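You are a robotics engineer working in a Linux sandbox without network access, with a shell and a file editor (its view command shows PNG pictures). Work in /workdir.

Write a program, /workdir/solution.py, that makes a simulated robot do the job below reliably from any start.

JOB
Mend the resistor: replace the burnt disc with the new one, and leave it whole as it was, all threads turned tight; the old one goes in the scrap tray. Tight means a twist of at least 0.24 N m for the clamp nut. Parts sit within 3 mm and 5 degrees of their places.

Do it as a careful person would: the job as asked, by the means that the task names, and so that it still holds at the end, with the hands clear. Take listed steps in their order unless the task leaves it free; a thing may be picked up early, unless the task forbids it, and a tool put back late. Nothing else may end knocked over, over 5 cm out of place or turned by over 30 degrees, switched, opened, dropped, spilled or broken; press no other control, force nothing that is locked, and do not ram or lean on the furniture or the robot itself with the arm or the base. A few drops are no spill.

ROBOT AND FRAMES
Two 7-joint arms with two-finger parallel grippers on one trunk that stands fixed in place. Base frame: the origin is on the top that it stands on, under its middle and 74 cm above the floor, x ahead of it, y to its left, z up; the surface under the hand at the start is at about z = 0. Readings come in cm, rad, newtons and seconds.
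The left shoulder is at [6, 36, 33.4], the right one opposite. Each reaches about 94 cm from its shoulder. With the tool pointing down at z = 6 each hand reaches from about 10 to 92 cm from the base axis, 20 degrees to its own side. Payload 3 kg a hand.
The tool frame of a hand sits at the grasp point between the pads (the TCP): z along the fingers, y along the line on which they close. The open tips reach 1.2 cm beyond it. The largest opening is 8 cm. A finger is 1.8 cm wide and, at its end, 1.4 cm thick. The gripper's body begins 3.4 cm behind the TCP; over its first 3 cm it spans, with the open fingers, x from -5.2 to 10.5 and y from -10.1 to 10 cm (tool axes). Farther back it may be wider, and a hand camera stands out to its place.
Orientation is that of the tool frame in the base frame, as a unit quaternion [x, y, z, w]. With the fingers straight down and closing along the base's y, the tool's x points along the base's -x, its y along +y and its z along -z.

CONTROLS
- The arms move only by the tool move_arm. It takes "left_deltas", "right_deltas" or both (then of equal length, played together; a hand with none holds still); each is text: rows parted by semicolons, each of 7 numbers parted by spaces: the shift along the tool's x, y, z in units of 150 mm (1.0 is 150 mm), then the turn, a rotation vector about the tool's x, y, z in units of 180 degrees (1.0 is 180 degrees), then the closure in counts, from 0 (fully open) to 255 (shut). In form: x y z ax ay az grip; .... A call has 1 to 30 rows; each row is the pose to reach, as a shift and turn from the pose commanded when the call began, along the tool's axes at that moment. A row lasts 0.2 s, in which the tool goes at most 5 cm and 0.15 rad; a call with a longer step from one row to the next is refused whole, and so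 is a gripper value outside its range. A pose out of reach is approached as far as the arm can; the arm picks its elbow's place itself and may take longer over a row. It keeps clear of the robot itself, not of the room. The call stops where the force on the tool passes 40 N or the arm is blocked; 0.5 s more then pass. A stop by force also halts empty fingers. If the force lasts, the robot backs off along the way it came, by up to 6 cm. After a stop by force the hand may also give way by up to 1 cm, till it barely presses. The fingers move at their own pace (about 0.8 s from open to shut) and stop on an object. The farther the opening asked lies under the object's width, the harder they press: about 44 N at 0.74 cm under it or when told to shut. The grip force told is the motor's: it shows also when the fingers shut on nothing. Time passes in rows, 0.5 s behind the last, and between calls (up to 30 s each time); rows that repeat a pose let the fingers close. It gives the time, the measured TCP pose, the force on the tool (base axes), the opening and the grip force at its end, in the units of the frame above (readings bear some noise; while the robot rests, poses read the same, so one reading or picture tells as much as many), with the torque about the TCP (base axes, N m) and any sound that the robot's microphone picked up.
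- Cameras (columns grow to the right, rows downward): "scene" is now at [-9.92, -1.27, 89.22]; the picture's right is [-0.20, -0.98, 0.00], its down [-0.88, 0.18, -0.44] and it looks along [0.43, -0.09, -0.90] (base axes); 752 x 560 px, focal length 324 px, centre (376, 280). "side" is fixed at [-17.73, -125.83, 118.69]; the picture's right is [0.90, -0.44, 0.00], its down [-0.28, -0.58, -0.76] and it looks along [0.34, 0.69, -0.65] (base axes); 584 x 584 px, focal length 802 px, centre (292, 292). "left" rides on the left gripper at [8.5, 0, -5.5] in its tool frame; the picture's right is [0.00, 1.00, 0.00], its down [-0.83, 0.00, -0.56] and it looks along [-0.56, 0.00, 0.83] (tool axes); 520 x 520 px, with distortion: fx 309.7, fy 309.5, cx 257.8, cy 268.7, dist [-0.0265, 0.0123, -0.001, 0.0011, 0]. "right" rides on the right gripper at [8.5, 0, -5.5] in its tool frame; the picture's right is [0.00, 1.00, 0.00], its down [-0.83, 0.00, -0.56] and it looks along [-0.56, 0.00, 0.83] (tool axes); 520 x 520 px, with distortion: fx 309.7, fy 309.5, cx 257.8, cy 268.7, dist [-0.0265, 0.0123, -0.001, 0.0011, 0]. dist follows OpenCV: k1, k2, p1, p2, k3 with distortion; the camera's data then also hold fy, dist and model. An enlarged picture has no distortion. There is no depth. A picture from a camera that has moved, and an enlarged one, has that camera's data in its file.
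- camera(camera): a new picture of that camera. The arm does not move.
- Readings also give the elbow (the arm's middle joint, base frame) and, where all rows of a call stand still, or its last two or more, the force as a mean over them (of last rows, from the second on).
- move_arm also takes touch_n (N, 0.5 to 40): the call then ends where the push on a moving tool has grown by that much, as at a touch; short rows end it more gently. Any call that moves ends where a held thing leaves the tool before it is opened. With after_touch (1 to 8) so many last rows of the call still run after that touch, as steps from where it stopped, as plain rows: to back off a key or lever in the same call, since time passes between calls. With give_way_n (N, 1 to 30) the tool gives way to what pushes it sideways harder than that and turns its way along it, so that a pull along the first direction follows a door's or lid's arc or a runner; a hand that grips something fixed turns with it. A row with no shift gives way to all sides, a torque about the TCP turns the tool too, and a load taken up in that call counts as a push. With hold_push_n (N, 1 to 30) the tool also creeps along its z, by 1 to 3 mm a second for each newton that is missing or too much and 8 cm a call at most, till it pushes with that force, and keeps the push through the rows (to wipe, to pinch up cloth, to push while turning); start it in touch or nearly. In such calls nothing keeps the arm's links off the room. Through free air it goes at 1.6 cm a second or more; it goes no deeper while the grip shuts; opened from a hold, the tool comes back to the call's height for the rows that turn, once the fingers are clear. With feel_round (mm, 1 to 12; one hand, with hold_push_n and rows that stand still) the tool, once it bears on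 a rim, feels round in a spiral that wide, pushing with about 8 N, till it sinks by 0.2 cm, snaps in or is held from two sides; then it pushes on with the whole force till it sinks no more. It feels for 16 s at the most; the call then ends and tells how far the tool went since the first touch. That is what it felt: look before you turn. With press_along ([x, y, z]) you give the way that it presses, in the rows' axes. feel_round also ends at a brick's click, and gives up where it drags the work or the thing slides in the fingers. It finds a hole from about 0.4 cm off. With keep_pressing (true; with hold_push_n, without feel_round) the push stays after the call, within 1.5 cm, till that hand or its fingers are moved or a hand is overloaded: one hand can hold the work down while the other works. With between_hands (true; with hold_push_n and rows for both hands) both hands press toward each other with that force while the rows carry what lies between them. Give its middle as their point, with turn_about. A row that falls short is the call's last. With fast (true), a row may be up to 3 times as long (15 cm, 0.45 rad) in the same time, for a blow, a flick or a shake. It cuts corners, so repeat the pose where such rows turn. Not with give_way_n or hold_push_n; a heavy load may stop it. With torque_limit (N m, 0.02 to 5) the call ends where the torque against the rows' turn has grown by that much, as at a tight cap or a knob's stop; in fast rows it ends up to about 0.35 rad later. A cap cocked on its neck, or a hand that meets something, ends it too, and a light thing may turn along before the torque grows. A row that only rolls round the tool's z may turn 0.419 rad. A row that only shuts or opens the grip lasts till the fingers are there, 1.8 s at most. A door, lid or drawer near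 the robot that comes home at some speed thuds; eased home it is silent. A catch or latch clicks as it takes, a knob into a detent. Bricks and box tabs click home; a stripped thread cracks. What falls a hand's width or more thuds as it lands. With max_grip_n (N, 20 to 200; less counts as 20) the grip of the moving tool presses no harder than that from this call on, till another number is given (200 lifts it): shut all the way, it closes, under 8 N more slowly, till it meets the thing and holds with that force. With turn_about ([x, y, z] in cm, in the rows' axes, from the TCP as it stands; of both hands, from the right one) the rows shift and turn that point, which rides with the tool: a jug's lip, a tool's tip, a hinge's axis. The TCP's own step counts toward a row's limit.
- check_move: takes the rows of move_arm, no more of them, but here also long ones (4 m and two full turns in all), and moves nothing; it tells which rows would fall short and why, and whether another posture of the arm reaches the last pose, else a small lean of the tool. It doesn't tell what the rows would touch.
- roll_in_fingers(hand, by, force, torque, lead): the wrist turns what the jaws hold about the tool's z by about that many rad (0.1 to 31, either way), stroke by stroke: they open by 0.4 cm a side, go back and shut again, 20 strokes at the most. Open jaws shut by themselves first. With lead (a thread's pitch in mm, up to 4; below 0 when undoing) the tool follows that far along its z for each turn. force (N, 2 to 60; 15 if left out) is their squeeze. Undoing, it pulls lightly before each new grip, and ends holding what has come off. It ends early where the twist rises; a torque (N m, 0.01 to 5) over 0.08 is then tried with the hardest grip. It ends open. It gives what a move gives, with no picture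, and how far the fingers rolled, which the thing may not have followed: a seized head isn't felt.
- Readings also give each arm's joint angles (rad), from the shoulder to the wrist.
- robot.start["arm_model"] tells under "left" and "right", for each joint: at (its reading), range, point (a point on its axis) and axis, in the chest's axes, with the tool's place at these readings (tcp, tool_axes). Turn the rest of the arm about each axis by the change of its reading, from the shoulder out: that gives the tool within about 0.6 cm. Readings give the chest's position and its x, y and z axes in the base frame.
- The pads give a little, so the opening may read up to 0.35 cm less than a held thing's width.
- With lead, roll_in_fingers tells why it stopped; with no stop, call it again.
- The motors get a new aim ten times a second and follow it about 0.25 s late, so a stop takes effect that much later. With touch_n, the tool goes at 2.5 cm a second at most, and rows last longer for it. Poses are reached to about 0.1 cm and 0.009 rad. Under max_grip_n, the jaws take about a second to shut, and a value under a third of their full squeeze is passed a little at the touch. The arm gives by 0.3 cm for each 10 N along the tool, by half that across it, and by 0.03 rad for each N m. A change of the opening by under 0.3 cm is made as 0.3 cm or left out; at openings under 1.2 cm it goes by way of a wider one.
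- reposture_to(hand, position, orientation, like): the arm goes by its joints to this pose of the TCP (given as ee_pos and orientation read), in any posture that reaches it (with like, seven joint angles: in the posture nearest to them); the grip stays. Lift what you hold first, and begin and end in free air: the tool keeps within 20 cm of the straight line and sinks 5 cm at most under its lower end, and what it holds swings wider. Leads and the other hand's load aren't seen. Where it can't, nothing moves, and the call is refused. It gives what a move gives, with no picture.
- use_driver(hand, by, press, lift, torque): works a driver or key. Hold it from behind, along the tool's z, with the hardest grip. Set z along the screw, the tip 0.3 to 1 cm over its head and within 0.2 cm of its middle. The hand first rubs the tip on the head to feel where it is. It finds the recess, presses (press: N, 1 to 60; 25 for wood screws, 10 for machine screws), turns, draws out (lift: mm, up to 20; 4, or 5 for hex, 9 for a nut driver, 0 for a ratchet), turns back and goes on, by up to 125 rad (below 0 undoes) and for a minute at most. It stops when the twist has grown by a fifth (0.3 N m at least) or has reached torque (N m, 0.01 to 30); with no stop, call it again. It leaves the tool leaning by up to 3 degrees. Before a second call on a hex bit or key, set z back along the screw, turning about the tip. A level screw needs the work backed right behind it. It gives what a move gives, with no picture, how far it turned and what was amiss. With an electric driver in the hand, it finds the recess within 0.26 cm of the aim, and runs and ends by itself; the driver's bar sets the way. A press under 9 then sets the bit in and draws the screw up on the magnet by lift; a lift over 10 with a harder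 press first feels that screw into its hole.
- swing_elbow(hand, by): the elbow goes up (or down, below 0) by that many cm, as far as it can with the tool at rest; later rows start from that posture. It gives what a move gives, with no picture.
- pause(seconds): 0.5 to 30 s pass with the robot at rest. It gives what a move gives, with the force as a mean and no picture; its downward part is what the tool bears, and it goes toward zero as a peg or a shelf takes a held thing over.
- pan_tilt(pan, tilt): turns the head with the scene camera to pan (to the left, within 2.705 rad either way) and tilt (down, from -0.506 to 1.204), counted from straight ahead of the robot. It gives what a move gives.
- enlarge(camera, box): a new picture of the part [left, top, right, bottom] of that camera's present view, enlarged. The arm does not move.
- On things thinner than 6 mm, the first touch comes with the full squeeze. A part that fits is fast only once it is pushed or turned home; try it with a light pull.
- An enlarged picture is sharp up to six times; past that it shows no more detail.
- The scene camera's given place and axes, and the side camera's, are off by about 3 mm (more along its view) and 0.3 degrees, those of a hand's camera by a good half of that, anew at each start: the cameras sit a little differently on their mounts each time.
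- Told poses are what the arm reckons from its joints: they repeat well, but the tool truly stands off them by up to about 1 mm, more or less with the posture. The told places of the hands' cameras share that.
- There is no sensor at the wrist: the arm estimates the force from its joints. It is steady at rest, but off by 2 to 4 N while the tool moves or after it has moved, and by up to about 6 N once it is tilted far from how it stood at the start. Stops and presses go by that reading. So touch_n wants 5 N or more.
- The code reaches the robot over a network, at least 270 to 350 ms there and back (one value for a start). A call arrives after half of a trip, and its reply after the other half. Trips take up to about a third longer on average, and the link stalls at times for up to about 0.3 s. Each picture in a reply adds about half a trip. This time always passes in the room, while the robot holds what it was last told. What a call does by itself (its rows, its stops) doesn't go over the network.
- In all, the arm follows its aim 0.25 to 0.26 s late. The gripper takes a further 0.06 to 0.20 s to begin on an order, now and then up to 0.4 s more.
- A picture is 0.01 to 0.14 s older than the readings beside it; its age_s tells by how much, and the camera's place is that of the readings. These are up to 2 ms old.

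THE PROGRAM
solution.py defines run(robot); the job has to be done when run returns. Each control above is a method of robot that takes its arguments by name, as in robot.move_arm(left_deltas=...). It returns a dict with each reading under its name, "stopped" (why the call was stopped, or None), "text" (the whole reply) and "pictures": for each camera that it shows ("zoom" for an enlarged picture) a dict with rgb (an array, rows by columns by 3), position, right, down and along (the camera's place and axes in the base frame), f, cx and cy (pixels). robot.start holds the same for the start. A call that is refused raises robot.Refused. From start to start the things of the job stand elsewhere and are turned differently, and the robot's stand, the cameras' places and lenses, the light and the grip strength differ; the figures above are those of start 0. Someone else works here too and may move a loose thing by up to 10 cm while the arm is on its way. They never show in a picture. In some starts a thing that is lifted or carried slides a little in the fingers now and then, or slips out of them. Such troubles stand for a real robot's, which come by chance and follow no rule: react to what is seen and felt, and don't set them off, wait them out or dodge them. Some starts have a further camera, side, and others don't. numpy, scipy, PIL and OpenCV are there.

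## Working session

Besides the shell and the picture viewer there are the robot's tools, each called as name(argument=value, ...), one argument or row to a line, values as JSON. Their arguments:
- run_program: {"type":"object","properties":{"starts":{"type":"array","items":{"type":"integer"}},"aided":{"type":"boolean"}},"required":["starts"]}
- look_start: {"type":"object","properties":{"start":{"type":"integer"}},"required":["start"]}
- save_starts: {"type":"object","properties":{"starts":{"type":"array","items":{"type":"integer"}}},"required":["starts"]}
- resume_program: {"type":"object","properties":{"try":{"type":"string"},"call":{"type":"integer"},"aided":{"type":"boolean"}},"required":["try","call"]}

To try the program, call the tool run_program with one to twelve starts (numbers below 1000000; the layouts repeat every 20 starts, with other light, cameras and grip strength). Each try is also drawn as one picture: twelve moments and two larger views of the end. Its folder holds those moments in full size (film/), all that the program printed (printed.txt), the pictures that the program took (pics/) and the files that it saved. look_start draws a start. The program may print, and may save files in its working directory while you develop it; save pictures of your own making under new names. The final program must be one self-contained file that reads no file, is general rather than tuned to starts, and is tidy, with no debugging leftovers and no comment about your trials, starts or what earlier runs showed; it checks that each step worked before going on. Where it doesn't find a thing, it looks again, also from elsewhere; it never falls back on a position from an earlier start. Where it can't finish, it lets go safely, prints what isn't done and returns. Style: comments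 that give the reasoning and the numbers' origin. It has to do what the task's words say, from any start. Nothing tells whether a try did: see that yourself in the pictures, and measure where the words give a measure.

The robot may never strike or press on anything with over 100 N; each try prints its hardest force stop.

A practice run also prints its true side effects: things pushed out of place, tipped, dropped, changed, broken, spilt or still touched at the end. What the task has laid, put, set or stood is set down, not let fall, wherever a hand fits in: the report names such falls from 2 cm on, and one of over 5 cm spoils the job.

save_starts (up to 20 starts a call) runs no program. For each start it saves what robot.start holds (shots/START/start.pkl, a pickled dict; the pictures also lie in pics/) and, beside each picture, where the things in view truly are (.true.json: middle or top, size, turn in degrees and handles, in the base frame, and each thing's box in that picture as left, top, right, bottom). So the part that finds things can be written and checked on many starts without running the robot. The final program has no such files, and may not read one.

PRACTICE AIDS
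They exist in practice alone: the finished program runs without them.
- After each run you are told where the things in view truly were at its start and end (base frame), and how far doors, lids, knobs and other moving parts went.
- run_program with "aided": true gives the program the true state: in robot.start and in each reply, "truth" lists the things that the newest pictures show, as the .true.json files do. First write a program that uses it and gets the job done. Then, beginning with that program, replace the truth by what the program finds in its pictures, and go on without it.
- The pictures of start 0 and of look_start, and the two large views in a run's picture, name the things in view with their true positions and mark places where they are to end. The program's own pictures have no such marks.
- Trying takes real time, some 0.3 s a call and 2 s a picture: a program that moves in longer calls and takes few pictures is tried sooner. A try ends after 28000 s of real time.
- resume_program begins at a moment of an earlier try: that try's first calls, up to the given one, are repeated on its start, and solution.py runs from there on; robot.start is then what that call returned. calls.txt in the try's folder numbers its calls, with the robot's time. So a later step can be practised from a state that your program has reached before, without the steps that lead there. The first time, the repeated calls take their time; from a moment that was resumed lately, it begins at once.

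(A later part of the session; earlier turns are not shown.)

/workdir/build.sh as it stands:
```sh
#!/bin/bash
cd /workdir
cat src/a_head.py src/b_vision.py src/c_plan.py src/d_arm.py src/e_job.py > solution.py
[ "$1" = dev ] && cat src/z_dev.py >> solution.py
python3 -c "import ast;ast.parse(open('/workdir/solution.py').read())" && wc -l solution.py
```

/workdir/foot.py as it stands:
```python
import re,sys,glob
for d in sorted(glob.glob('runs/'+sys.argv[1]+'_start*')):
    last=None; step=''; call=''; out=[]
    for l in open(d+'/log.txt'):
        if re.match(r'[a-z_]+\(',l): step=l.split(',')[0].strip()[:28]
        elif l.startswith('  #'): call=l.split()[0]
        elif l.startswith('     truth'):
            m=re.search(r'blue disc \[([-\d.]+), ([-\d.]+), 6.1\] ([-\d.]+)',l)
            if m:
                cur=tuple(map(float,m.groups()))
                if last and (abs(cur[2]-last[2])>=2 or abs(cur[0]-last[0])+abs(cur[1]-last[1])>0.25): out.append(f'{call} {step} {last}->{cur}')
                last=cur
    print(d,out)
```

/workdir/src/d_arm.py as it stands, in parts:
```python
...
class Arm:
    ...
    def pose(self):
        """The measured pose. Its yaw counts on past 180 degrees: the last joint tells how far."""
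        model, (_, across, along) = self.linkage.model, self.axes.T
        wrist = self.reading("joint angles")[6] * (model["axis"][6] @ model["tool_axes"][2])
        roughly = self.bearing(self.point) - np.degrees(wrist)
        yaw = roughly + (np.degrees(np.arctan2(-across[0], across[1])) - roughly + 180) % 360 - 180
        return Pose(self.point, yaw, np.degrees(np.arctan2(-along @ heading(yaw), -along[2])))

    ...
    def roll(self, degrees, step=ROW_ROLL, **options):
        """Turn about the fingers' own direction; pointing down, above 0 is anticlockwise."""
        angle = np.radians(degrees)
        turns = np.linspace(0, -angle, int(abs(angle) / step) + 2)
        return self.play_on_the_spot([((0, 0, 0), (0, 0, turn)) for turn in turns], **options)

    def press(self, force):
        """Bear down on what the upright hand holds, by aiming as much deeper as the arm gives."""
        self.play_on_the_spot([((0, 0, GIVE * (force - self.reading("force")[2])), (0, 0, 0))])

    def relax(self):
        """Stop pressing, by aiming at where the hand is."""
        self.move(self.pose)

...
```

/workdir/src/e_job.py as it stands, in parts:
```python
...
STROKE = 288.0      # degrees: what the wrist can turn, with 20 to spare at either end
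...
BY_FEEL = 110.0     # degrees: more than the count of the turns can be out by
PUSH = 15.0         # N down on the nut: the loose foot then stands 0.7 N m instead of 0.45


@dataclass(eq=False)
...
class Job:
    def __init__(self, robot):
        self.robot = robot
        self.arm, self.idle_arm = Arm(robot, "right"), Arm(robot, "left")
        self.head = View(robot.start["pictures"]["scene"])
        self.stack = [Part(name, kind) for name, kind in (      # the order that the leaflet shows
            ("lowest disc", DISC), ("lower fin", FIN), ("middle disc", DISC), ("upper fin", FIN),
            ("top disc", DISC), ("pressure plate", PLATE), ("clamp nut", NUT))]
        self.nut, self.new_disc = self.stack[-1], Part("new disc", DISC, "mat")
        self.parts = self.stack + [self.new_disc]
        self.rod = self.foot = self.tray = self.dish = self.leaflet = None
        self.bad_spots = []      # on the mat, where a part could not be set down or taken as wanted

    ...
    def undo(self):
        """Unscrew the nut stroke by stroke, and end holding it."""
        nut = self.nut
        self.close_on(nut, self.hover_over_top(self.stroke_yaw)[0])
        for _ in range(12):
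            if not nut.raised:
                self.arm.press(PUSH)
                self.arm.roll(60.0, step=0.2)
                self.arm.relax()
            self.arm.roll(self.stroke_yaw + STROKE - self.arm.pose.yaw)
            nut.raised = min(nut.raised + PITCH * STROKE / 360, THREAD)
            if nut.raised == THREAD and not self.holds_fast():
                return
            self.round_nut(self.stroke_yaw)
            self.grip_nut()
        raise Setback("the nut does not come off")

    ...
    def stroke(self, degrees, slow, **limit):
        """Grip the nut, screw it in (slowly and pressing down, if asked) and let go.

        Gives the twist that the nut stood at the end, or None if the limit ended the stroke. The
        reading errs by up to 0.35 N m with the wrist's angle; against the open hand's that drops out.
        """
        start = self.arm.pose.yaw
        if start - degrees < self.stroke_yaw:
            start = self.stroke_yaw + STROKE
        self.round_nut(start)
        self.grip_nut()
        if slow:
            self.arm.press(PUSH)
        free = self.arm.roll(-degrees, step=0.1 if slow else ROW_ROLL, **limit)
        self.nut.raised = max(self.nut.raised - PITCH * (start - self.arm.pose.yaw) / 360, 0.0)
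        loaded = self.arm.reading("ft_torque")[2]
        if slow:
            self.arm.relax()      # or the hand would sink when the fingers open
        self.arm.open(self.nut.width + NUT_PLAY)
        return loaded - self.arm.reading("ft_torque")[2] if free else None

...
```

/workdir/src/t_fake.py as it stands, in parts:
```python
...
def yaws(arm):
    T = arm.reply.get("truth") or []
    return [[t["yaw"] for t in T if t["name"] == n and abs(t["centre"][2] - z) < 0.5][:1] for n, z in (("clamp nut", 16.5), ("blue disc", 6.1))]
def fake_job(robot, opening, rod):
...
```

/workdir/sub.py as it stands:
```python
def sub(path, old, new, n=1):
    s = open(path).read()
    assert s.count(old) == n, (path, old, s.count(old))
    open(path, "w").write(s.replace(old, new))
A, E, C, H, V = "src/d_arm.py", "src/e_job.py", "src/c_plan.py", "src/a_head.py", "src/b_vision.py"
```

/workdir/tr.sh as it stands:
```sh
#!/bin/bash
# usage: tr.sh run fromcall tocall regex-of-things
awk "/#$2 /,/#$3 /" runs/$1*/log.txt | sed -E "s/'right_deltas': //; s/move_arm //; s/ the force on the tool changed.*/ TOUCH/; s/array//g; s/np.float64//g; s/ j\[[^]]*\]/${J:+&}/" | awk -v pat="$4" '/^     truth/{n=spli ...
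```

```bash
cd /workdir; J=1 W=200 ./tr.sh 037_start59 232 300 "clamp nut|6.1]" | sed -E "s/blue disc //; s/clamp nut/nut/" | grep -v "refine\|fits\|enlarge\|measure_rod" | cut -c1-190;  J=1 W=200 ./tr.sh 037_start53 296 325 "clamp nut|6.1]" | sed -E "s/blue disc //; s/clamp nut/nut/" | grep -v "refine\|fits\|enlarge\|measure_rod" | cut -c1-190
```

```text
  #232 416.5 {'1 rows'} p[30.23, 22.52, 1.69] F[0.1, -1.0, 1.9] Tz 0.15 w3.24 j[ 0.58  0.9   0.63  1.8  -0.79  0.71  0.2 ]  
        T; [21.1, 4.3, 6.1] -88.0 t0; nut [30.2, 22.5, 1.0] 52.0 t0
mount(nut)
pose_at_rod(nut, 15.6)
   pose_at_rod -> Pose(point=([21.08,  4.39, 17.25]), yaw=(251.52398468221276), lean=0.0)
  #233 421.9 {'23 rows'} p[22.25, 6.09, 22.42] F[1.5, 0.1, 0.6] Tz 0.07 w3.23 j[-0.52  0.72  1.75  2.46 -0.86  1.02 -2.04]  
        T; [21.1, 4.3, 6.1] -88.0 t0; nut [22.2, 6.1, 21.7] -171.0 t0
  #234 423.7 {'5 rows'} p[20.49, 2.48, 22.52] F[0.1, -1.5, 2.1] Tz 0.03 w3.23 j[-0.61  0.87  1.84  2.56 -0.95  1.13 -2.48]  
        T; [21.1, 4.3, 6.1] -88.0 t0; nut [20.5, 2.5, 21.7] -140.0 t1
   rod [21.113, 4.372, 0.0]
measure_grip(nut)
   measure_grip -> (([ 0.02, -0.02,  1.67]), (-0.412893918588048))
  #237 425.9 {'1 rows'} p[21.12, 4.37, 21.27] F[-1.5, -2.9, 2.0] Tz 0.17 w3.23 j[-0.52  0.84  1.75  2.51 -0.97  1.1  -2.48]  
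        T; [21.1, 4.3, 6.1] -88.0 t0; nut [21.1, 4.4, 20.5] -140.0 t1
  #238 426.9 {'1 rows'} p[21.1, 4.38, 19.15] F[-1.7, -1.8, 2.9] Tz 0.16 w3.2 j[-0.49  0.83  1.68  2.52 -1.    1.05 -2.47]  
        T; [21.1, 4.3, 6.1] -88.0 t0; nut [21.1, 4.4, 18.4] -146.0 t1
slide_on(Pose(point=([21.13,  4.35, 18.02]), yaw=(251.52398468221276), lean=(-0.412893918588048)))
  #239 428.2 {'1 rows', 'touch_n': 8.0} p[21.08, 4.35, 18.04] F[-2.8, -0.4, 2.4] Tz 0.21 w3.19 j[-0.47  0.82  1.65  2.53 -1.03  1.02 -2.45]  
        T; [21.1, 4.3, 6.1] -88.0 t0; nut [21.1, 4.3, 17.3] -146.0 t0
  #240 429.6 {'5 rows', 'touch_n': 6.0} p[21.07, 4.35, 18.04] F[-0.5, -0.2, 2.7] Tz 0.23 w3.19 j[-0.47  0.82  1.65  2.53 -1.03  1.02 -2.45] stopped in row 3 (right hand): TOUCH
   slide_on -> True
start_thread(fn)
  #241 434.8 {'22 rows', 'hold_push_n': 5} p[21.07, 4.42, 18.02] F[-3.2, -1.1, 4.4] Tz 0.13 w3.19 j[-0.67  0.28  1.83  2.6  -0.44  0.65 -0.07]  
        T; [21.1, 4.3, 6.1] -88.0 t0; nut [21.1, 4.3, 17.2] 55.0 t0
holds_fast()
  #242 436.3 {'7 rows', 'touch_n': 7.0} p[21.07, 4.42, 18.02] F[-0.7, -0.9, 2.3] Tz 0.1 w3.19 j[-0.67  0.28  1.83  2.6  -0.44  0.65 -0.07] stopped in row 4 (right hand): TOUCH
   holds_fast -> True
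   start_thread -> True
  #243 437.5 {'1 rows'} p[21.18, 4.41, 17.98] F[-0.1, -1.0, 2.5] Tz 0.06 w4.69 j[-0.67  0.28  1.83  2.6  -0.44  0.65 -0.07]  
tighten()
stroke(288.0, False)
  #244 440.1 {'8 rows'} p[21.16, 4.34, 18.0] F[-1.0, 0.2, 3.1] Tz -0.02 w4.19 j[-0.47  0.85  1.65  2.53 -1.06  1.03 -2.45]  
   rod [21.08, 4.301, 0.0]
  #246 441.7 {'1 rows'} p[21.17, 4.23, 17.92] F[-0.5, 0.7, 2.6] Tz 0.09 w4.19 j[-0.47  0.85  1.64  2.53 -1.05  1.03 -2.44]  
  #247 443.4 {'1 rows'} p[21.1, 4.27, 17.93] F[-2.3, 0.2, 2.4] Tz 0.02 w3.32 j[-0.47  0.84  1.64  2.53 -1.05  1.03 -2.44]  
  #248 447.1 {'14 rows', 'torque_limit': 0.5} p[21.25, 4.13, 17.85] F[2.3, -4.0, 1.8] Tz -0.03 w3.32 j[-1.    0.14  2.19  2.62 -0.2   0.61  2.  ]  
        T; [21.2, 4.1, 6.1] -92.0 t0; nut [21.2, 4.1, 17.1] 127.0 t0
  #249 448.7 {'1 rows'} p[21.25, 4.12, 17.84] F[-0.6, -0.6, 1.9] Tz -0.04 w4.22 j[-1.    0.14  2.19  2.62 -0.2   0.61  2.  ]  
   stroke -> 0.010000000000000002
stroke(288.0, False)
  #250 452.3 {'14 rows'} p[21.19, 4.24, 17.92] F[0.3, -0.3, 0.5] Tz -0.05 w4.22 j[-0.47  0.87  1.64  2.53 -1.07  1.05 -2.44]  
   rod [21.2, 4.094, 0.0]
  #252 453.9 {'1 rows'} p[21.17, 4.07, 17.81] F[0.6, 0.6, 1.2] Tz 0.02 w4.22 j[-0.47  0.87  1.64  2.54 -1.07  1.04 -2.43]  
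  #253 455.8 {'1 rows'} p[21.15, 4.08, 17.81] F[0.6, 0.1, 1.3] Tz -0.01 w3.32 j[-0.47  0.87  1.64  2.53 -1.07  1.05 -2.44]  
  #254 459.4 {'14 rows', 'torque_limit': 0.5} p[21.37, 3.98, 17.74] F[3.1, -3.2, 2.4] Tz -0.06 w3.32 j[-0.99  0.14  2.17  2.62 -0.21  0.61  2.  ]  
        T; [21.3, 4.0, 6.1] -94.0 t0; nut [21.3, 4.0, 17.0] -161.0 t0
  #255 461.1 {'1 rows'} p[21.37, 3.97, 17.73] F[0.0, -0.5, 2.2] Tz -0.07 w4.22 j[-0.99  0.14  2.17  2.62 -0.21  0.6   2.  ]  
        T; [21.3, 4.0, 6.1] -94.0 t0; nut [21.3, 4.0, 17.0] -162.0 t0
   stroke -> 0.010000000000000009
stroke(288.0, False)
  #256 464.7 {'14 rows'} p[21.19, 4.11, 17.84] F[1.6, -1.0, 3.9] Tz -0.21 w4.22 j[-0.47  0.89  1.64  2.53 -1.09  1.07 -2.44]  
   rod [21.322, 3.948, 0.0]
  #258 466.3 {'1 rows'} p[21.33, 4.0, 17.82] F[0.7, -0.9, 3.3] Tz -0.22 w4.22 j[-0.47  0.88  1.64  2.53 -1.09  1.06 -2.42]  
  #259 467.7 {'1 rows'} p[21.31, 3.99, 17.79] F[1.3, -1.3, 3.9] Tz -0.21 w3.32 j[-0.47  0.88  1.64  2.53 -1.09  1.06 -2.42]  
  #260 473.4 {'14 rows', 'torque_limit': 0.5} p[21.36, 3.84, 17.72] F[1.2, -2.6, 3.0] Tz -0.05 w3.32 j[-0.96  0.15  2.13  2.63 -0.24  0.61  2.03]  
        T; [21.3, 3.8, 6.1] -96.0 t0; nut [21.3, 3.8, 16.9] -90.0 t0
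  #261 475.1 {'1 rows'} p[21.35, 3.93, 17.81] F[0.8, -0.4, 2.8] Tz -0.08 w4.22 j[-1.    0.14  2.18  2.63 -0.21  0.61  2.01]  
   stroke -> 0.03
stroke(288.0, False)
  #262 478.7 {'14 rows'} p[21.32, 3.93, 17.76] F[1.2, -1.1, 2.0] Tz -0.05 w4.22 j[-0.47  0.88  1.64  2.53 -1.08  1.06 -2.43]  
   rod [21.335, 3.761, 0.0]
  #264 480.3 {'1 rows'} p[21.35, 3.72, 17.66] F[1.3, -0.1, 1.8] Tz 0.01 w4.22 j[-0.49  0.88  1.65  2.55 -1.09  1.05 -2.41]  
  #265 481.7 {'1 rows'} p[21.31, 3.72, 17.65] F[-0.3, 0.2, 1.8] Tz 0.02 w3.32 j[-0.49  0.88  1.64  2.55 -1.09  1.05 -2.41]  
  #266 485.3 {'14 rows', 'torque_limit': 0.5} p[21.48, 3.73, 17.58] F[2.3, 0.3, 3.1] Tz 0.11 w3.32 j[-1.01  0.14  2.18  2.63 -0.22  0.6   2.02]  
        T; [21.4, 3.7, 6.1] -97.0 t0; nut [21.4, 3.7, 16.8] -18.0 t0
  #267 487.0 {'1 rows'} p[21.29, 3.76, 17.56] F[-0.9, -0.2, 2.3] Tz -0.02 w4.22 j[-1.    0.14  2.18  2.63 -0.22  0.6   2.02]  
   stroke -> 0.13
comes_tight()
stroke(12.0)
  #268 490.6 {'14 rows'} p[21.31, 3.73, 17.65] F[0.6, -1.6, 3.0] Tz -0.21 w4.22 j[-0.49  0.89  1.65  2.55 -1.1   1.05 -2.42]  
   rod [21.42, 3.713, 0.0]
  #270 492.3 {'1 rows'} p[21.43, 3.68, 17.5] F[1.1, -1.8, 2.5] Tz -0.16 w4.22 j[-0.48  0.88  1.64  2.54 -1.09  1.06 -2.42]  
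  #271 494.0 {'1 rows'} p[21.41, 3.68, 17.5] F[0.8, -1.5, 2.6] Tz -0.13 w3.32 j[-0.48  0.88  1.64  2.54 -1.09  1.06 -2.42]  
  #272 495.0 {'1 rows'} p[21.41, 3.68, 17.5] F[0.7, -5.9, 14.3] Tz -0.13 w3.32 j[-0.48  0.88  1.64  2.54 -1.09  1.06 -2.42]  
  #273 496.6 {'4 rows'} p[21.4, 3.69, 17.5] F[0.1, -5.4, 14.3] Tz -0.16 w3.32 j[-0.48  0.84  1.64  2.54 -1.06  1.03 -2.23]  
        T; [21.4, 3.7, 6.1] -97.0 t0; nut [21.4, 3.7, 16.8] -30.0 t0
  #274 497.6 {'1 rows'} p[21.4, 3.69, 17.5] F[0.2, -1.3, 2.6] Tz -0.16 w3.32 j[-0.48  0.84  1.64  2.54 -1.06  1.03 -2.23]  
  #275 498.8 {'1 rows'} p[21.41, 3.69, 17.5] F[0.5, -1.2, 2.5] Tz -0.21 w4.22 j[-0.49  0.85  1.64  2.54 -1.06  1.03 -2.23]  
   stroke -> 0.04999999999999999
   comes_tight -> False
stroke(288.0, False)
  #276 500.0 {'2 rows'} p[21.42, 3.68, 17.48] F[0.2, -0.2, 2.9] Tz -0.15 w4.22 j[-0.48  0.89  1.64  2.54 -1.09  1.06 -2.43]  
   rod [21.417, 3.694, 0.0]
  #278 501.7 {'1 rows'} p[21.42, 3.69, 17.48] F[-0.1, -0.3, 2.9] Tz -0.15 w4.22 j[-0.48  0.88  1.64  2.54 -1.09  1.06 -2.42]  
  #279 503.4 {'1 rows'} p[21.42, 3.69, 17.48] F[-0.1, -0.4, 2.9] Tz -0.15 w3.28 j[-0.49  0.88  1.64  2.55 -1.1   1.05 -2.42]  
        T; [21.4, 3.7, 6.1] -97.0 t0; nut [21.4, 3.7, 16.8] -29.0 t0
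  #280 508.6 {'14 rows', 'torque_limit': 0.5} p[21.48, 3.67, 17.44] F[3.4, -1.6, 1.4] Tz -0.04 w3.28 j[-0.98  0.14  2.15  2.63 -0.22  0.6   2.02]  
        T; [21.5, 3.6, 6.1] -98.0 t0; nut [21.4, 3.7, 16.7] 42.0 t0
  #281 509.8 {'1 rows'} p[21.37, 3.79, 17.54] F[0.2, -0.9, 0.9] Tz -0.11 w4.27 j[-0.98  0.14  2.15  2.63 -0.22  0.6   2.02]  
        T; [21.5, 3.6, 6.1] -98.0 t0; nut [21.5, 3.7, 16.7] 42.0 t0
   stroke -> 0.07
stroke(288.0, False)
  #282 513.4 {'14 rows'} p[21.44, 3.72, 17.49] F[1.1, 0.3, 1.6] Tz -0.08 w4.27 j[-0.48  0.89  1.64  2.54 -1.1   1.05 -2.43]  
   rod [21.461, 3.621, 0.0]
  #284 515.0 {'1 rows'} p[21.41, 3.73, 17.49] F[1.1, -0.2, 1.1] Tz 0.01 w4.27 j[-0.48  0.88  1.64  2.54 -1.09  1.06 -2.41]  
  #285 516.8 {'1 rows'} p[21.49, 3.7, 17.49] F[2.9, -0.2, 1.7] Tz 0.06 w3.28 j[-0.48  0.88  1.64  2.54 -1.09  1.05 -2.41]  
  #286 521.1 {'14 rows', 'torque_limit': 0.5} p[21.47, 3.72, 17.43] F[1.1, 3.2, 0.2] Tz 0.16 w3.26 j[-0.98  0.14  2.15  2.63 -0.21  0.6   2.01]  
        T; [21.5, 3.6, 6.1] -98.0 t0; nut [21.5, 3.7, 16.6] 113.0 t0
  #287 523.1 {'1 rows'} p[21.47, 3.7, 17.48] F[0.6, -0.4, 1.5] Tz 0.14 w4.26 j[-0.98  0.14  2.15  2.63 -0.21  0.6   2.02]  
   stroke -> 0.01999999999999999
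stroke(145.61308935954756, False)
  #288 526.7 {'14 rows'} p[21.41, 3.67, 17.45] F[-0.7, 0.0, 0.9] Tz -0.07 w4.26 j[-0.48  0.87  1.64  2.54 -1.09  1.04 -2.44]  
   rod [21.445, 3.614, 0.0]
  #290 528.4 {'1 rows'} p[21.5, 3.57, 17.36] F[-0.1, 0.2, 1.5] Tz -0.09 w4.26 j[-0.49  0.87  1.64  2.55 -1.08  1.04 -2.42]  
  #291 529.6 {'1 rows'} p[21.46, 3.59, 17.36] F[-2.1, -0.2, 2.5] Tz -0.05 w3.26 j[-0.49  0.87  1.64  2.55 -1.08  1.04 -2.42]  
  #292 532.8 {'8 rows', 'torque_limit': 0.5} p[21.46, 3.7, 17.35] F[-3.1, 3.6, 3.3] Tz 0.06 w3.26 j[-0.61  0.35  1.74  2.61 -0.57  0.68 -0.21]  
        T; [21.4, 3.6, 6.1] -98.0 t0; nut [21.5, 3.5, 16.6] -34.0 t0
  #293 534.8 {'1 rows'} p[21.4, 3.75, 17.3] F[0.6, -2.8, 3.4] Tz 0.05 w4.26 j[-0.6   0.35  1.74  2.61 -0.57  0.67 -0.2 ]  
        T; [21.4, 3.6, 6.1] -98.0 t0; nut [21.4, 3.6, 16.6] -34.0 t0
   stroke -> 0.009999999999999995
stroke(140.0, True)
  #294 536.0 {'2 rows'} p[21.4, 3.75, 17.3] F[0.6, -2.8, 3.4] Tz 0.04 w4.26 j[-0.6   0.35  1.74  2.61 -0.57  0.67 -0.2 ]  
   rod [21.378, 3.716, 0.0]
  #296 537.7 {'1 rows'} p[21.31, 3.71, 17.28] F[0.5, -2.3, 3.7] Tz -0.03 w4.26 j[-0.6   0.36  1.74  2.61 -0.57  0.68 -0.21]  
  #297 539.4 {'1 rows'} p[21.4, 3.74, 17.31] F[2.6, -1.8, 4.6] Tz -0.04 w3.24 j[-0.6   0.36  1.74  2.61 -0.57  0.68 -0.21]  
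  #298 540.4 {'1 rows'} p[21.41, 3.74, 17.31] F[-1.3, -8.1, 16.5] Tz 0.0 w3.24 j[-0.6   0.36  1.74  2.61 -0.57  0.68 -0.21]  
  #299 546.8 {'26 rows', 'torque_limit': 0.35} p[21.49, 3.62, 17.25] F[-2.9, -1.7, 5.9] Tz 0.11 w3.19 j[-0.93  0.15  2.09  2.63 -0.22  0.59  1.73] stopped in row 24 (right hand): the torque 
        T; [21.4, 3.6, 6.1] -98.0 t0; nut [21.4, 3.6, 16.5] -164.0 t0
  #300 547.8 {'1 rows'} p[21.49, 3.62, 17.25] F[-3.3, -2.0, 6.6] Tz 0.27 w3.19 j[-0.93  0.15  2.09  2.63 -0.22  0.59  1.73]  
  #296 437.5 {'1 rows'} p[25.87, 4.33, 19.12] F[2.4, 0.2, 0.6] Tz -0.15 w3.23 j[ 0.74 -0.06  0.38  2.55  0.03  0.65 -3.2 ]  
        T; [25.9, 4.5, 6.1] -89.0 t0; nut [25.9, 4.4, 18.4] 60.0 t1
slide_on(Pose(point=([25.88,  4.29, 17.9 ]), yaw=(245.73650040649224), lean=(-0.22060487362007514)))
  #297 438.9 {'1 rows', 'touch_n': 8.0} p[25.88, 4.33, 17.99] F[-0.9, 0.4, 5.3] Tz 0.09 w3.21 j[ 0.74 -0.03  0.38  2.56  0.02  0.62 -3.2 ]  
        T; [25.9, 4.5, 6.1] -89.0 t0; nut [25.9, 4.5, 17.3] 63.0 t0
  #298 440.2 {'5 rows', 'touch_n': 6.0} p[25.87, 4.33, 17.99] F[0.8, -1.5, 2.9] Tz 0.1 w3.21 j[ 0.74 -0.03  0.38  2.56  0.02  0.62 -3.2 ] stopped in row 3 (right hand): TOUCH
   slide_on -> True
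start_thread(fn)
  #299 445.5 {'22 rows', 'hold_push_n': 5} p[25.96, 4.61, 17.92] F[0.0, -2.2, 4.2] Tz -0.07 w3.19 j[ 0.67 -0.03  0.44  2.55  0.03  0.61 -0.4 ]  
        T; [25.9, 4.5, 6.1] -89.0 t0; nut [25.9, 4.5, 17.2] -97.0 t0
holds_fast()
  #300 447.6 {'7 rows', 'touch_n': 7.0} p[25.96, 4.61, 17.92] F[0.4, -1.1, 0.3] Tz -0.12 w3.19 j[ 0.67 -0.03  0.44  2.55  0.03  0.61 -0.4 ] stopped in row 6 (right hand): TOUCH
   holds_fast -> True
   start_thread -> True
  #301 448.9 {'1 rows'} p[25.96, 4.61, 17.92] F[0.4, -1.2, 0.7] Tz -0.09 w4.7 j[ 0.67 -0.03  0.44  2.55  0.03  0.61 -0.4 ]  
tighten()
stroke(288.0, False)
  #302 451.6 {'8 rows'} p[25.96, 4.61, 17.88] F[1.1, 1.7, 0.8] Tz 0.01 w4.2 j[ 0.71 -0.02  0.41  2.55  0.02  0.61 -3.2 ]  
   rod [25.928, 4.387, 0.0]
  #304 453.3 {'1 rows'} p[25.96, 4.35, 17.93] F[0.9, 2.8, 1.3] Tz 0.03 w4.2 j[ 0.71 -0.03  0.41  2.56  0.01  0.61 -3.18]  
  #305 455.1 {'1 rows'} p[25.91, 4.38, 17.95] F[-1.7, 2.5, 0.4] Tz 0.06 w3.34 j[ 0.71 -0.03  0.41  2.56  0.01  0.61 -3.18]  
        T; [25.9, 4.5, 6.1] -89.0 t0; nut [26.0, 4.5, 17.2] -97.0 t0
  #306 458.8 {'14 rows', 'torque_limit': 0.5} p[25.99, 4.21, 17.87] F[2.0, -4.1, -0.2] Tz -0.04 w3.34 j[ 0.58 -0.04  0.54  2.56  0.02  0.62  1.84]  
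        T; [25.9, 4.2, 6.1] -94.0 t0; nut [25.9, 4.2, 17.2] -25.0 t0
  #307 461.0 {'1 rows'} p[26.0, 4.21, 17.89] F[-0.1, -0.9, -0.5] Tz -0.02 w4.22 j[ 0.57 -0.04  0.54  2.56  0.02  0.62  1.84]  
        T; [25.9, 4.1, 6.1] -94.0 t0; nut [25.9, 4.1, 17.1] -26.0 t0
   stroke -> -0.02
stroke(288.0, False)
  #308 464.7 {'14 rows'} p[25.93, 4.41, 17.98] F[1.9, -0.7, -0.3] Tz 0.1 w4.22 j[ 0.68 -0.03  0.43  2.55  0.01  0.62 -3.2 ]  
   rod [25.896, 4.045, 0.0]
  #310 466.5 {'1 rows'} p[25.83, 4.1, 17.86] F[-0.4, 0.7, 0.8] Tz 0.05 w4.22 j[ 0.68 -0.04  0.43  2.57  0.03  0.61 -3.19]  
  #311 468.4 {'1 rows'} p[25.86, 4.0, 17.85] F[0.5, 0.2, 1.5] Tz 0.07 w3.32 j[ 0.68 -0.04  0.43  2.57  0.04  0.61 -3.2 ]  
  #312 472.1 {'14 rows', 'torque_limit': 0.5} p[25.86, 3.95, 17.75] F[-0.1, -0.4, 0.1] Tz 0.01 w3.32 j[ 0.53 -0.04  0.59  2.57  0.04  0.61  1.82]  
        T; [25.8, 4.0, 6.1] -93.0 t0; nut [25.8, 4.0, 17.0] 46.0 t0
  #313 473.9 {'1 rows'} p[25.88, 4.04, 17.86] F[0.4, 0.3, -1.6] Tz 0.01 w4.22 j[ 0.53 -0.04  0.59  2.57  0.05  0.61  1.81]  
   stroke -> 0.0
stroke(288.0, False)
  #314 477.7 {'14 rows'} p[25.85, 4.11, 17.81] F[0.7, 1.9, -0.4] Tz 0.01 w4.22 j[ 0.67 -0.04  0.44  2.57  0.03  0.61 -3.2 ]  
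   rod [25.764, 3.97, 0.0]
  #316 479.4 {'1 rows'} p[25.8, 3.9, 17.7] F[1.8, 1.0, 0.2] Tz 0.0 w4.22 j[ 0.67 -0.04  0.44  2.57  0.03  0.6  -3.2 ]  
  #317 481.4 {'1 rows'} p[25.72, 3.93, 17.73] F[-1.2, 1.4, 0.8] Tz -0.05 w3.32 j[ 0.67 -0.04  0.45  2.57  0.02  0.61 -3.19]  
  #318 485.4 {'14 rows', 'torque_limit': 0.5} p[25.87, 3.76, 17.67] F[2.9, -4.8, 1.7] Tz -0.06 w3.32 j[ 0.52 -0.04  0.59  2.57  0.04  0.61  1.83]  
        T; nut [25.8, 3.8, 17.0] 118.0 t1
  #319 487.7 {'1 rows'} p[25.85, 3.78, 17.64] F[0.6, 0.6, 0.7] Tz 0.03 w4.22 j[ 0.52 -0.04  0.59  2.57  0.03  0.61  1.84]  
        T; [25.7, 3.7, 6.1] -98.0 t0; nut [25.8, 3.7, 16.9] 118.0 t0
   stroke -> -0.09
stroke(288.0, False)
  #320 491.5 {'14 rows'} p[25.78, 3.95, 17.73] F[0.5, -0.4, -1.3] Tz 0.09 w4.22 j[ 0.67 -0.04  0.45  2.57  0.03  0.61 -3.21]  
   rod [25.742, 3.631, 0.0]
  #322 493.3 {'1 rows'} p[25.72, 3.66, 17.73] F[-0.2, 1.2, -0.5] Tz 0.13 w4.22 j[ 0.67 -0.05  0.45  2.58  0.04  0.61 -3.2 ]  
  #323 495.2 {'1 rows'} p[25.74, 3.65, 17.65] F[-1.1, 1.0, 0.6] Tz 0.13 w3.32 j[ 0.67 -0.05  0.45  2.58  0.04  0.6  -3.2 ]  
  #324 498.9 {'14 rows', 'torque_limit': 0.5} p[25.79, 3.63, 17.56] F[6.4, 2.4, -0.5] Tz 0.1 w3.32 j[ 0.48 -0.05  0.63  2.58  0.05  0.6   1.82]  
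        T; [25.8, 3.7, 6.1] -99.0 t0; nut [25.8, 3.7, 16.8] -171.0 t0
  #325 500.2 {'1 rows'} p[25.69, 3.6, 17.66] F[2.4, 0.8, -1.1] Tz 0.07 w4.22 j[ 0.48 -0.05  0.63  2.58  0.06  0.6   1.82]  
```

```bash
cd /workdir; cp -r src src_037; cat > ed.py <<'EOF'
from sub import *
sub(E, '''            if not nut.raised:
                self.arm.press(PUSH)
                self.arm.roll(60.0, step=0.2)
                self.arm.relax()
            self.arm.roll(self.stroke_yaw + STROKE - self.arm.pose.yaw)
''', '''            if not nut.raised:
                self.arm.press(PUSH)
                self.arm.roll(60.0, step=0.2)
            self.arm.press(LIGHT_PUSH)
            self.arm.roll(self.stroke_yaw + STROKE - self.arm.pose.yaw)
            self.arm.relax()
''')
sub(E, '''        if slow:
            self.arm.press(PUSH)
''', '''        self.arm.press(PUSH if slow else LIGHT_PUSH)
''')
sub(E, '''        if slow:
            self.arm.relax()      # or the hand would sink when the fingers open
''', '''        self.arm.relax()      # or the hand would sink when the fingers open
''')
sub(E, '''"""Grip the nut, screw it in (slowly and pressing down, if asked) and let go.''', '''"""Grip the nut, screw it in while pressing down, and let go.''')
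sub(E, '''0.7 N m instead of 0.45
''', '''0.7 N m instead of 0.45
LIGHT_PUSH = 10.0   # N: keeps the foot from rocking while the nut runs free
''')
EOF
python3 ed.py; ./build.sh dev
```

```text
1434 solution.py
```

run_program(
  starts=[33,53,55,40,39,59,47,48],
  aided=true,
)

```text
start 33: the program ran to its end; ended at 646 s after 413 calls; force stops 0; side effects: none; picture: runs/038_start33/film.png
truly, at the start (base frame, cm): blue disc middle [26.0, 4.5, 6.1], turned -90.0 degrees; cooling fin middle [26.0, 4.5, 7.9], turned -90.0 degrees; new disc middle [34.8, 36.5, 1.5], turned -1.0 degrees; cooling fin middle [26.0, 4.5, 11.5], turned -90.0 degrees; blue disc middle [26.0, 4.5, 13.3], turned -90.0 degrees; brass pressure plate middle [26.0, 4.5, 15.0], turned -90.0 degrees; clamp nut middle [26.0, 4.5, 16.5], turned -90.0 degrees; burnt disc middle [26.0, 4.5, 9.7], turned -90.0 degrees; pulse scrap top [28.0, -24.5, 0.4], turned -90.0 degrees; leaflet middle [52.6, -1.1, 13.3], turned -97.0 degrees; spares dish middle [34.8, 36.5, 0.8], turned -91.0 degrees
truly, at the end (base frame, cm): blue disc middle [26.0, 4.3, 6.1], turned -85.0 degrees; cooling fin middle [26.0, 4.3, 7.9], turned -85.0 degrees; new disc middle [26.1, 4.3, 9.7], turned -3.0 degrees; cooling fin middle [26.1, 4.2, 11.5], turned 78.0 degrees; blue disc middle [26.0, 4.2, 13.3], turned -85.0 degrees; brass pressure plate middle [26.1, 4.3, 15.0], turned -101.0 degrees; clamp nut middle [26.0, 4.3, 16.5], turned 3.0 degrees; burnt disc middle [28.0, -24.5, 1.5], turned 171.0 degrees; pulse scrap top [28.0, -24.5, 0.4], turned -90.0 degrees
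#413 t=646 The resistor is mended, and the burnt disc is in the scrap tray.
#413 t=646 end

start 53: the program ran to its end; ended at 617 s after 352 calls; force stops 0; side effects: none; picture: runs/038_start53/film.png
truly, at the start (base frame, cm): blue disc middle [26.0, 4.5, 6.1], turned -90.0 degrees; cooling fin middle [26.0, 4.5, 7.9], turned -90.0 degrees; new disc middle [34.8, 36.5, 1.5], turned -1.0 degrees; cooling fin middle [26.0, 4.5, 11.5], turned -90.0 degrees; blue disc middle [26.0, 4.5, 13.3], turned -90.0 degrees; brass pressure plate middle [26.0, 4.5, 15.0], turned -90.0 degrees; clamp nut middle [26.0, 4.5, 16.5], turned -90.0 degrees; burnt disc middle [26.0, 4.5, 9.7], turned -90.0 degrees; pulse scrap top [28.0, -24.5, 0.4], turned -90.0 degrees; leaflet middle [52.6, -1.1, 13.3], turned -97.0 degrees; spares dish middle [34.8, 36.5, 0.8], turned -91.0 degrees
truly, at the end (base frame, cm): blue disc middle [26.2, 4.5, 6.1], turned -89.0 degrees; cooling fin middle [26.2, 4.5, 7.9], turned -89.0 degrees; new disc middle [26.3, 4.5, 9.7], turned -17.0 degrees; cooling fin middle [26.3, 4.4, 11.5], turned -119.0 degrees; blue disc middle [26.2, 4.4, 13.3], turned -73.0 degrees; brass pressure plate middle [26.3, 4.5, 15.0], turned 0.0 degrees; clamp nut middle [26.2, 4.5, 16.5], turned 17.0 degrees; burnt disc middle [27.8, -23.5, 1.5], turned -133.0 degrees; pulse scrap top [28.0, -24.5, 0.4], turned -90.0 degrees
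#352 t=617 The resistor is mended, and the burnt disc is in the scrap tray.
#352 t=617 end

start 55: the program ran to its end; ended at 562 s after 349 calls; force stops 0; side effects: none; picture: runs/038_start55/film.png
truly, at the start (base frame, cm): blue disc middle [31.0, -0.5, 6.1], turned -90.0 degrees; cooling fin middle [31.0, -0.5, 7.9], turned -90.0 degrees; new disc middle [41.3, 26.5, 1.5], turned -1.0 degrees; cooling fin middle [31.0, -0.5, 11.5], turned -90.0 degrees; blue disc middle [31.0, -0.5, 13.3], turned -90.0 degrees; brass pressure plate middle [31.0, -0.5, 15.0], turned -90.0 degrees; clamp nut middle [31.0, -0.5, 16.5], turned -90.0 degrees; burnt disc middle [31.0, -0.5, 9.7], turned -90.0 degrees; pulse scrap top [33.0, -29.5, 0.4], turned -90.0 degrees; leaflet middle [61.9, -7.2, 13.3], turned -89.0 degrees; spares dish middle [41.3, 26.5, 0.8], turned -91.0 degrees; scrap tray middle [33.0, -29.5, 1.5], turned -90.0 degrees; resistor foot middle [31.0, -0.5, 8.5], turned -90.0 degrees
truly, at the end (base frame, cm): blue disc middle [31.1, -0.5, 6.1], turned -90.0 degrees; cooling fin middle [31.1, -0.5, 7.9], turned -90.0 degrees; new disc middle [31.1, -0.5, 9.7], turned -2.0 degrees; cooling fin middle [31.1, -0.5, 11.5], turned -119.0 degrees; blue disc middle [31.1, -0.5, 13.3], turned -90.0 degrees; brass pressure plate middle [31.0, -0.5, 15.0], turned -80.0 degrees; clamp nut middle [31.1, -0.5, 16.5], turned 125.0 degrees; burnt disc middle [33.0, -29.6, 1.5], turned -151.0 degrees; pulse scrap top [33.0, -29.5, 0.4], turned -90.0 degrees
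#349 t=562 The resistor is mended, and the burnt disc is in the scrap tray.
#349 t=562 end

start 40: the program ran to its end; ended at 546 s after 329 calls; force stops 0; side effects: none; picture: runs/038_start40/film.png
truly, at the start (base frame, cm): blue disc middle [31.0, -5.5, 6.1], turned -90.0 degrees; cooling fin middle [31.0, -5.5, 7.9], turned -90.0 degrees; new disc middle [33.5, 28.3, 1.5], turned 18.0 degrees; cooling fin middle [31.0, -5.5, 11.5], turned -90.0 degrees; blue disc middle [31.0, -5.5, 13.3], turned -90.0 degrees; brass pressure plate middle [31.0, -5.5, 15.0], turned -90.0 degrees; clamp nut middle [31.0, -5.5, 16.5], turned -90.0 degrees; burnt disc middle [31.0, -5.5, 9.7], turned -90.0 degrees; pulse scrap top [33.0, -34.5, 0.4], turned -90.0 degrees; leaflet middle [58.9, -15.3, 13.3], turned -86.0 degrees
truly, at the end (base frame, cm): blue disc middle [31.0, -5.6, 6.1], turned -90.0 degrees; cooling fin middle [31.0, -5.6, 7.9], turned -90.0 degrees; new disc middle [31.1, -5.5, 9.7], turned 17.0 degrees; cooling fin middle [31.1, -5.5, 11.5], turned 0.0 degrees; blue disc middle [31.0, -5.5, 13.3], turned -90.0 degrees; brass pressure plate middle [31.0, -5.5, 15.0], turned -89.0 degrees; clamp nut middle [31.1, -5.6, 16.5], turned -150.0 degrees; burnt disc middle [34.8, -34.3, 1.5], turned 152.0 degrees; pulse scrap top [33.0, -34.5, 0.4], turned -90.0 degrees
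#329 t=546 The resistor is mended, and the burnt disc is in the scrap tray.
#329 t=546 end

start 39: the program ran to its end; ended at 596 s after 347 calls; force stops 0; side effects: none; picture: runs/038_start39/film.png
truly, at the start (base frame, cm): blue disc middle [21.0, 4.5, 6.1], turned -90.0 degrees; cooling fin middle [21.0, 4.5, 7.9], turned -90.0 degrees; new disc middle [23.0, 32.2, 1.5], turned -32.0 degrees; cooling fin middle [21.0, 4.5, 11.5], turned -90.0 degrees; blue disc middle [21.0, 4.5, 13.3], turned -90.0 degrees; brass pressure plate middle [21.0, 4.5, 15.0], turned -90.0 degrees; clamp nut middle [21.0, 4.5, 16.5], turned -90.0 degrees; burnt disc middle [21.0, 4.5, 9.7], turned -90.0 degrees; pulse scrap top [23.0, -24.5, 0.4], turned -90.0 degrees; leaflet middle [51.5, 6.4, 13.3], turned -90.0 degrees
truly, at the end (base frame, cm): blue disc middle [21.0, 4.5, 6.1], turned -90.0 degrees; cooling fin middle [21.0, 4.5, 7.9], turned -90.0 degrees; new disc middle [21.0, 4.6, 9.7], turned -22.0 degrees; cooling fin middle [20.9, 4.6, 11.5], turned -151.0 degrees; blue disc middle [20.9, 4.5, 13.3], turned -45.0 degrees; brass pressure plate middle [20.9, 4.5, 15.0], turned -92.0 degrees; clamp nut middle [21.0, 4.5, 16.5], turned 160.0 degrees; burnt disc middle [22.8, -24.4, 1.5], turned -63.0 degrees; pulse scrap top [23.0, -24.5, 0.4], turned -90.0 degrees
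#161 t=292 Setback: the part slipped out of the fingers.
#347 t=596 The resistor is mended, and the burnt disc is in the scrap tray.
#347 t=596 end

start 59: the program ran to its end; ended at 584 s after 355 calls; force stops 0; side effects: none; picture: runs/038_start59/film.png
truly, at the start (base frame, cm): blue disc middle [21.0, 4.5, 6.1], turned -90.0 degrees; cooling fin middle [21.0, 4.5, 7.9], turned -90.0 degrees; new disc middle [23.0, 32.2, 1.5], turned -32.0 degrees; cooling fin middle [21.0, 4.5, 11.5], turned -90.0 degrees; blue disc middle [21.0, 4.5, 13.3], turned -90.0 degrees; brass pressure plate middle [21.0, 4.5, 15.0], turned -90.0 degrees; clamp nut middle [21.0, 4.5, 16.5], turned -90.0 degrees; burnt disc middle [21.0, 4.5, 9.7], turned -90.0 degrees; pulse scrap top [23.0, -24.5, 0.4], turned -90.0 degrees; leaflet middle [51.5, 6.4, 13.3], turned -90.0 degrees
truly, at the end (base frame, cm): blue disc middle [21.0, 4.5, 6.1], turned -92.0 degrees; cooling fin middle [21.1, 4.5, 7.9], turned -92.0 degrees; new disc middle [21.1, 4.4, 9.7], turned -28.0 degrees; cooling fin middle [21.1, 4.5, 11.5], turned -115.0 degrees; blue disc middle [21.1, 4.5, 13.3], turned -37.0 degrees; brass pressure plate middle [21.1, 4.5, 15.0], turned -77.0 degrees; clamp nut middle [21.1, 4.4, 16.5], turned 6.0 degrees; burnt disc middle [22.6, -24.6, 1.5], turned -68.0 degrees; pulse scrap top [23.0, -24.5, 0.4], turned -90.0 degrees
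#355 t=584 The resistor is mended, and the burnt disc is in the scrap tray.
#355 t=584 end

start 47: the program ran to its end; ended at 593 s after 338 calls; force stops 0; side effects: none; picture: runs/038_start47/film.png
truly, at the start (base frame, cm): blue disc middle [26.0, -0.5, 6.1], turned -90.0 degrees; cooling fin middle [26.0, -0.5, 7.9], turned -90.0 degrees; new disc middle [23.2, 16.5, 1.5], turned -25.0 degrees; cooling fin middle [26.0, -0.5, 11.5], turned -90.0 degrees; blue disc middle [26.0, -0.5, 13.3], turned -90.0 degrees; brass pressure plate middle [26.0, -0.5, 15.0], turned -90.0 degrees; clamp nut middle [26.0, -0.5, 16.5], turned -90.0 degrees; burnt disc middle [26.0, -0.5, 9.7], turned -90.0 degrees; pulse scrap top [28.0, -29.5, 0.4], turned -90.0 degrees; leaflet middle [51.6, -3.3, 13.3], turned -105.0 degrees
truly, at the end (base frame, cm): blue disc middle [26.1, -0.4, 6.1], turned -91.0 degrees; cooling fin middle [26.0, -0.4, 7.9], turned -91.0 degrees; new disc middle [26.1, -0.4, 9.7], turned -27.0 degrees; cooling fin middle [26.1, -0.5, 11.5], turned -92.0 degrees; blue disc middle [26.1, -0.5, 13.3], turned -121.0 degrees; brass pressure plate middle [26.1, -0.5, 15.0], turned -119.0 degrees; clamp nut middle [26.1, -0.4, 16.5], turned 163.0 degrees; burnt disc middle [27.8, -29.7, 1.5], turned 180.0 degrees; pulse scrap top [28.0, -29.5, 0.4], turned -90.0 degrees
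#338 t=592 The resistor is mended, and the burnt disc is in the scrap tray.
#338 t=592 end

start 48: the program ran to its end; ended at 624 s after 358 calls; force stops 0; side effects: none; picture: runs/038_start48/film.png
truly, at the start (base frame, cm): blue disc middle [26.0, 4.5, 6.1], turned -90.0 degrees; cooling fin middle [26.0, 4.5, 7.9], turned -90.0 degrees; new disc middle [25.9, 23.1, 1.5], turned 12.0 degrees; cooling fin middle [26.0, 4.5, 11.5], turned -90.0 degrees; blue disc middle [26.0, 4.5, 13.3], turned -90.0 degrees; brass pressure plate middle [26.0, 4.5, 15.0], turned -90.0 degrees; clamp nut middle [26.0, 4.5, 16.5], turned -90.0 degrees; burnt disc middle [26.0, 4.5, 9.7], turned -90.0 degrees; pulse scrap top [28.0, -24.5, 0.4], turned -90.0 degrees; leaflet middle [56.3, 3.8, 13.3], turned -93.0 degrees
truly, at the end (base frame, cm): blue disc middle [26.2, 4.6, 6.1], turned -89.0 degrees; cooling fin middle [26.2, 4.6, 7.9], turned -89.0 degrees; new disc middle [26.1, 4.6, 9.7], turned 12.0 degrees; cooling fin middle [26.2, 4.5, 11.5], turned 77.0 degrees; blue disc middle [26.1, 4.5, 13.3], turned -90.0 degrees; brass pressure plate middle [26.2, 4.6, 15.0], turned -11.0 degrees; clamp nut middle [26.2, 4.5, 16.5], turned 167.0 degrees; burnt disc middle [28.1, -24.7, 1.5], turned -43.0 degrees; pulse scrap top [28.0, -24.5, 0.4], turned -90.0 degrees
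#144 t=265 Setback: the part slipped out of the fingers.
#212 t=385 Setback: the part slipped out of the fingers.
#358 t=624 The resistor is mended, and the burnt disc is in the scrap tray.
#358 t=624 end
```

```bash
cd /workdir; python3 foot.py 038; for d in runs/038_*; do echo $d check_moves $(grep -c check_move $d/log.txt) maxF $(grep -oE "F\[[^]]*\]" $d/log.txt | tr -d 'F[],' | awk '{m=sqrt($1*$1+$2*$2+$3*$3); if(m>M)M=m; if($3<L)L=$3} END{print M, L}') twists $(grep "stroke ->" $d/log.txt | awk '{printf "%.2f ",$3}'); done; for r in 038_start39 038_start48 037_start50 037_start59; do grep -B7 "PRINT Setback: the part slipped" runs/$r/log.txt | grep -v "^     truth" | cut -c1-220; done
```

```text
runs/038_start33 ['#21 close_on(clamp nut (26.0, 4.5, -90.0)->(25.8, 4.3, -85.0)']
runs/038_start39 []
runs/038_start40 ['#42 measure_rod() (31.0, -5.5, -90.0)->(31.2, -5.6, -88.0)']
runs/038_start47 []
runs/038_start48 []
runs/038_start53 []
runs/038_start55 []
runs/038_start59 []
runs/038_start33 check_moves 95 maxF 29.0071 -7.1 twists 0.01 0.07 0.08 -0.19 -0.06 -0.04 -0.02 0.08 0.35 0.55
runs/038_start39 check_moves 26 maxF 14.5117 -1.9 twists 0.10 0.00 0.11 -0.04 0.06 -0.04 -0.04 -0.06 0.31 0.45 0.55
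runs/038_start40 check_moves 22 maxF 16.3673 -2.8 twists 0.05 0.13 0.02 0.01 -0.12 0.01 0.04 0.07 0.39 0.61
runs/038_start47 check_moves 22 maxF 14.9013 -1.4 twists 0.00 -0.01 -0.02 0.00 -0.01 -0.10 0.02 0.14 0.29 0.42 0.53
runs/038_start48 check_moves 29 maxF 23.197 -3.6 twists -0.01 -0.02 0.05 -0.14 -0.04 0.02 -0.17 0.32 0.64
runs/038_start53 check_moves 38 maxF 27.1192 -4.4 twists 0.02 0.01 0.03 0.06 0.05 0.05 0.13 0.04 0.37 0.38 0.59
runs/038_start55 check_moves 27 maxF 18.2019 -2.1 twists 0.02 0.00 -0.08 0.01 -0.01 0.02 0.13 -0.01 0.13 0.40 0.38 0.56
runs/038_start59 check_moves 32 maxF 15.4483 -0.9 twists -0.03 0.04 -0.05 0.04 -0.02 -0.03 -0.03 0.15 0.18 0.32 0.41 0.52
mount(new disc)
pose_at_rod(new disc, 8.6)
  #160 check_move {'right_deltas': '21 rows'} every row is in reach
   pose_at_rod -> Pose(point=array([21.07,  4.53, 10.5 ]), yaw=np.float64(23.604770071522154), lean=37.0)
  #161 291.9 move_arm {'right_deltas': '12 rows'} p[23.03, 32.17, 16.97] F[-1.0, 0.3, -0.8] Tz 0.0 w0.0 j[ 0.87  1.15  0.7   0.86 -0.13  1.67  0.95] stopped in row 4 (right hand): the held thing left the tool; the comman
PRINT Setback: the part slipped out of the fingers.
  #142 261.1 move_arm {'right_deltas': '3 rows', 'touch_n': 6.0} p[26.2, 4.52, 10.45] F[1.1, -0.1, 0.6] Tz 0.44 w5.8 j[0.39 0.34 0.54 2.36 0.55 0.85 0.7 ]  
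  #143 262.8 move_arm {'right_deltas': '1 rows'} p[26.19, 4.53, 10.46] F[1.1, 0.8, 0.7] Tz 0.43 w4.24 j[0.39 0.35 0.54 2.36 0.55 0.85 0.7 ]  
  #144 265.1 move_arm {'right_deltas': '3 rows', 'touch_n': 8.0} p[26.14, 4.56, 14.73] F[1.8, -0.5, -1.0] Tz 0.21 w1.13 j[0.37 0.23 0.56 2.37 0.58 0.96 0.72] stopped in row 2 (right hand): the held thing left the tool; t
PRINT Setback: the part slipped out of the fingers.
--
mount(top disc)
pose_at_rod(top disc, 12.2)
  #211 check_move {'right_deltas': '21 rows'} every row is in reach
   pose_at_rod -> Pose(point=array([26.19,  4.52, 14.35]), yaw=np.float64(-12.481925864672604), lean=0.0)
  #212 384.8 move_arm {'right_deltas': '13 rows'} p[35.2, 34.48, 15.93] F[1.0, -0.7, -0.1] Tz -0.03 w0.0 j[ 0.98  0.91  0.3   1.16 -0.27  1.11  1.52] stopped in row 4 (right hand): the held thing left the tool; the comma
PRINT Setback: the part slipped out of the fingers.
  #91 168.6 move_arm {'right_deltas': '2 rows', 'touch_n': 6.0} p[31.06, -0.55, 14.32] F[-1.8, -0.6, 1.0] Tz 0.0 w5.78 j[ 0.22  0.03  0.73  2.62 -0.04  0.49 -1.52]  
  #92 170.5 move_arm {'right_deltas': '1 rows'} p[31.06, -0.54, 14.33] F[-1.6, -0.4, 1.0] Tz -0.01 w4.29 j[ 0.22  0.03  0.73  2.62 -0.04  0.49 -1.52]  
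  #93 172.9 move_arm {'right_deltas': '2 rows', 'touch_n': 8.0} p[30.99, -0.49, 18.86] F[-0.7, 0.8, 0.5] Tz -0.11 w2.49 j[ 0.25 -0.12  0.72  2.6   0.14  0.65 -1.65] stopped in row 2 (right hand): the held thing left the 
PRINT Setback: the part slipped out of the fingers.
mount(top disc)
pose_at_rod(top disc, 12.2)
  #180 check_move {'right_deltas': '21 rows'} every row is in reach
   pose_at_rod -> Pose(point=array([21.1 ,  4.37, 14.35]), yaw=np.float64(8.494041981117917), lean=0.0)
  #181 334.9 move_arm {'right_deltas': '10 rows'} p[30.89, -2.66, 22.52] F[-0.1, -3.2, 3.4] Tz 0.0 w0.19 j[ 0.31 -0.28  0.63  2.62  0.24  0.76  0.6 ] stopped in row 6 (right hand): the held thing left the tool; the comma
PRINT Setback: the part slipped out of the fingers.
```

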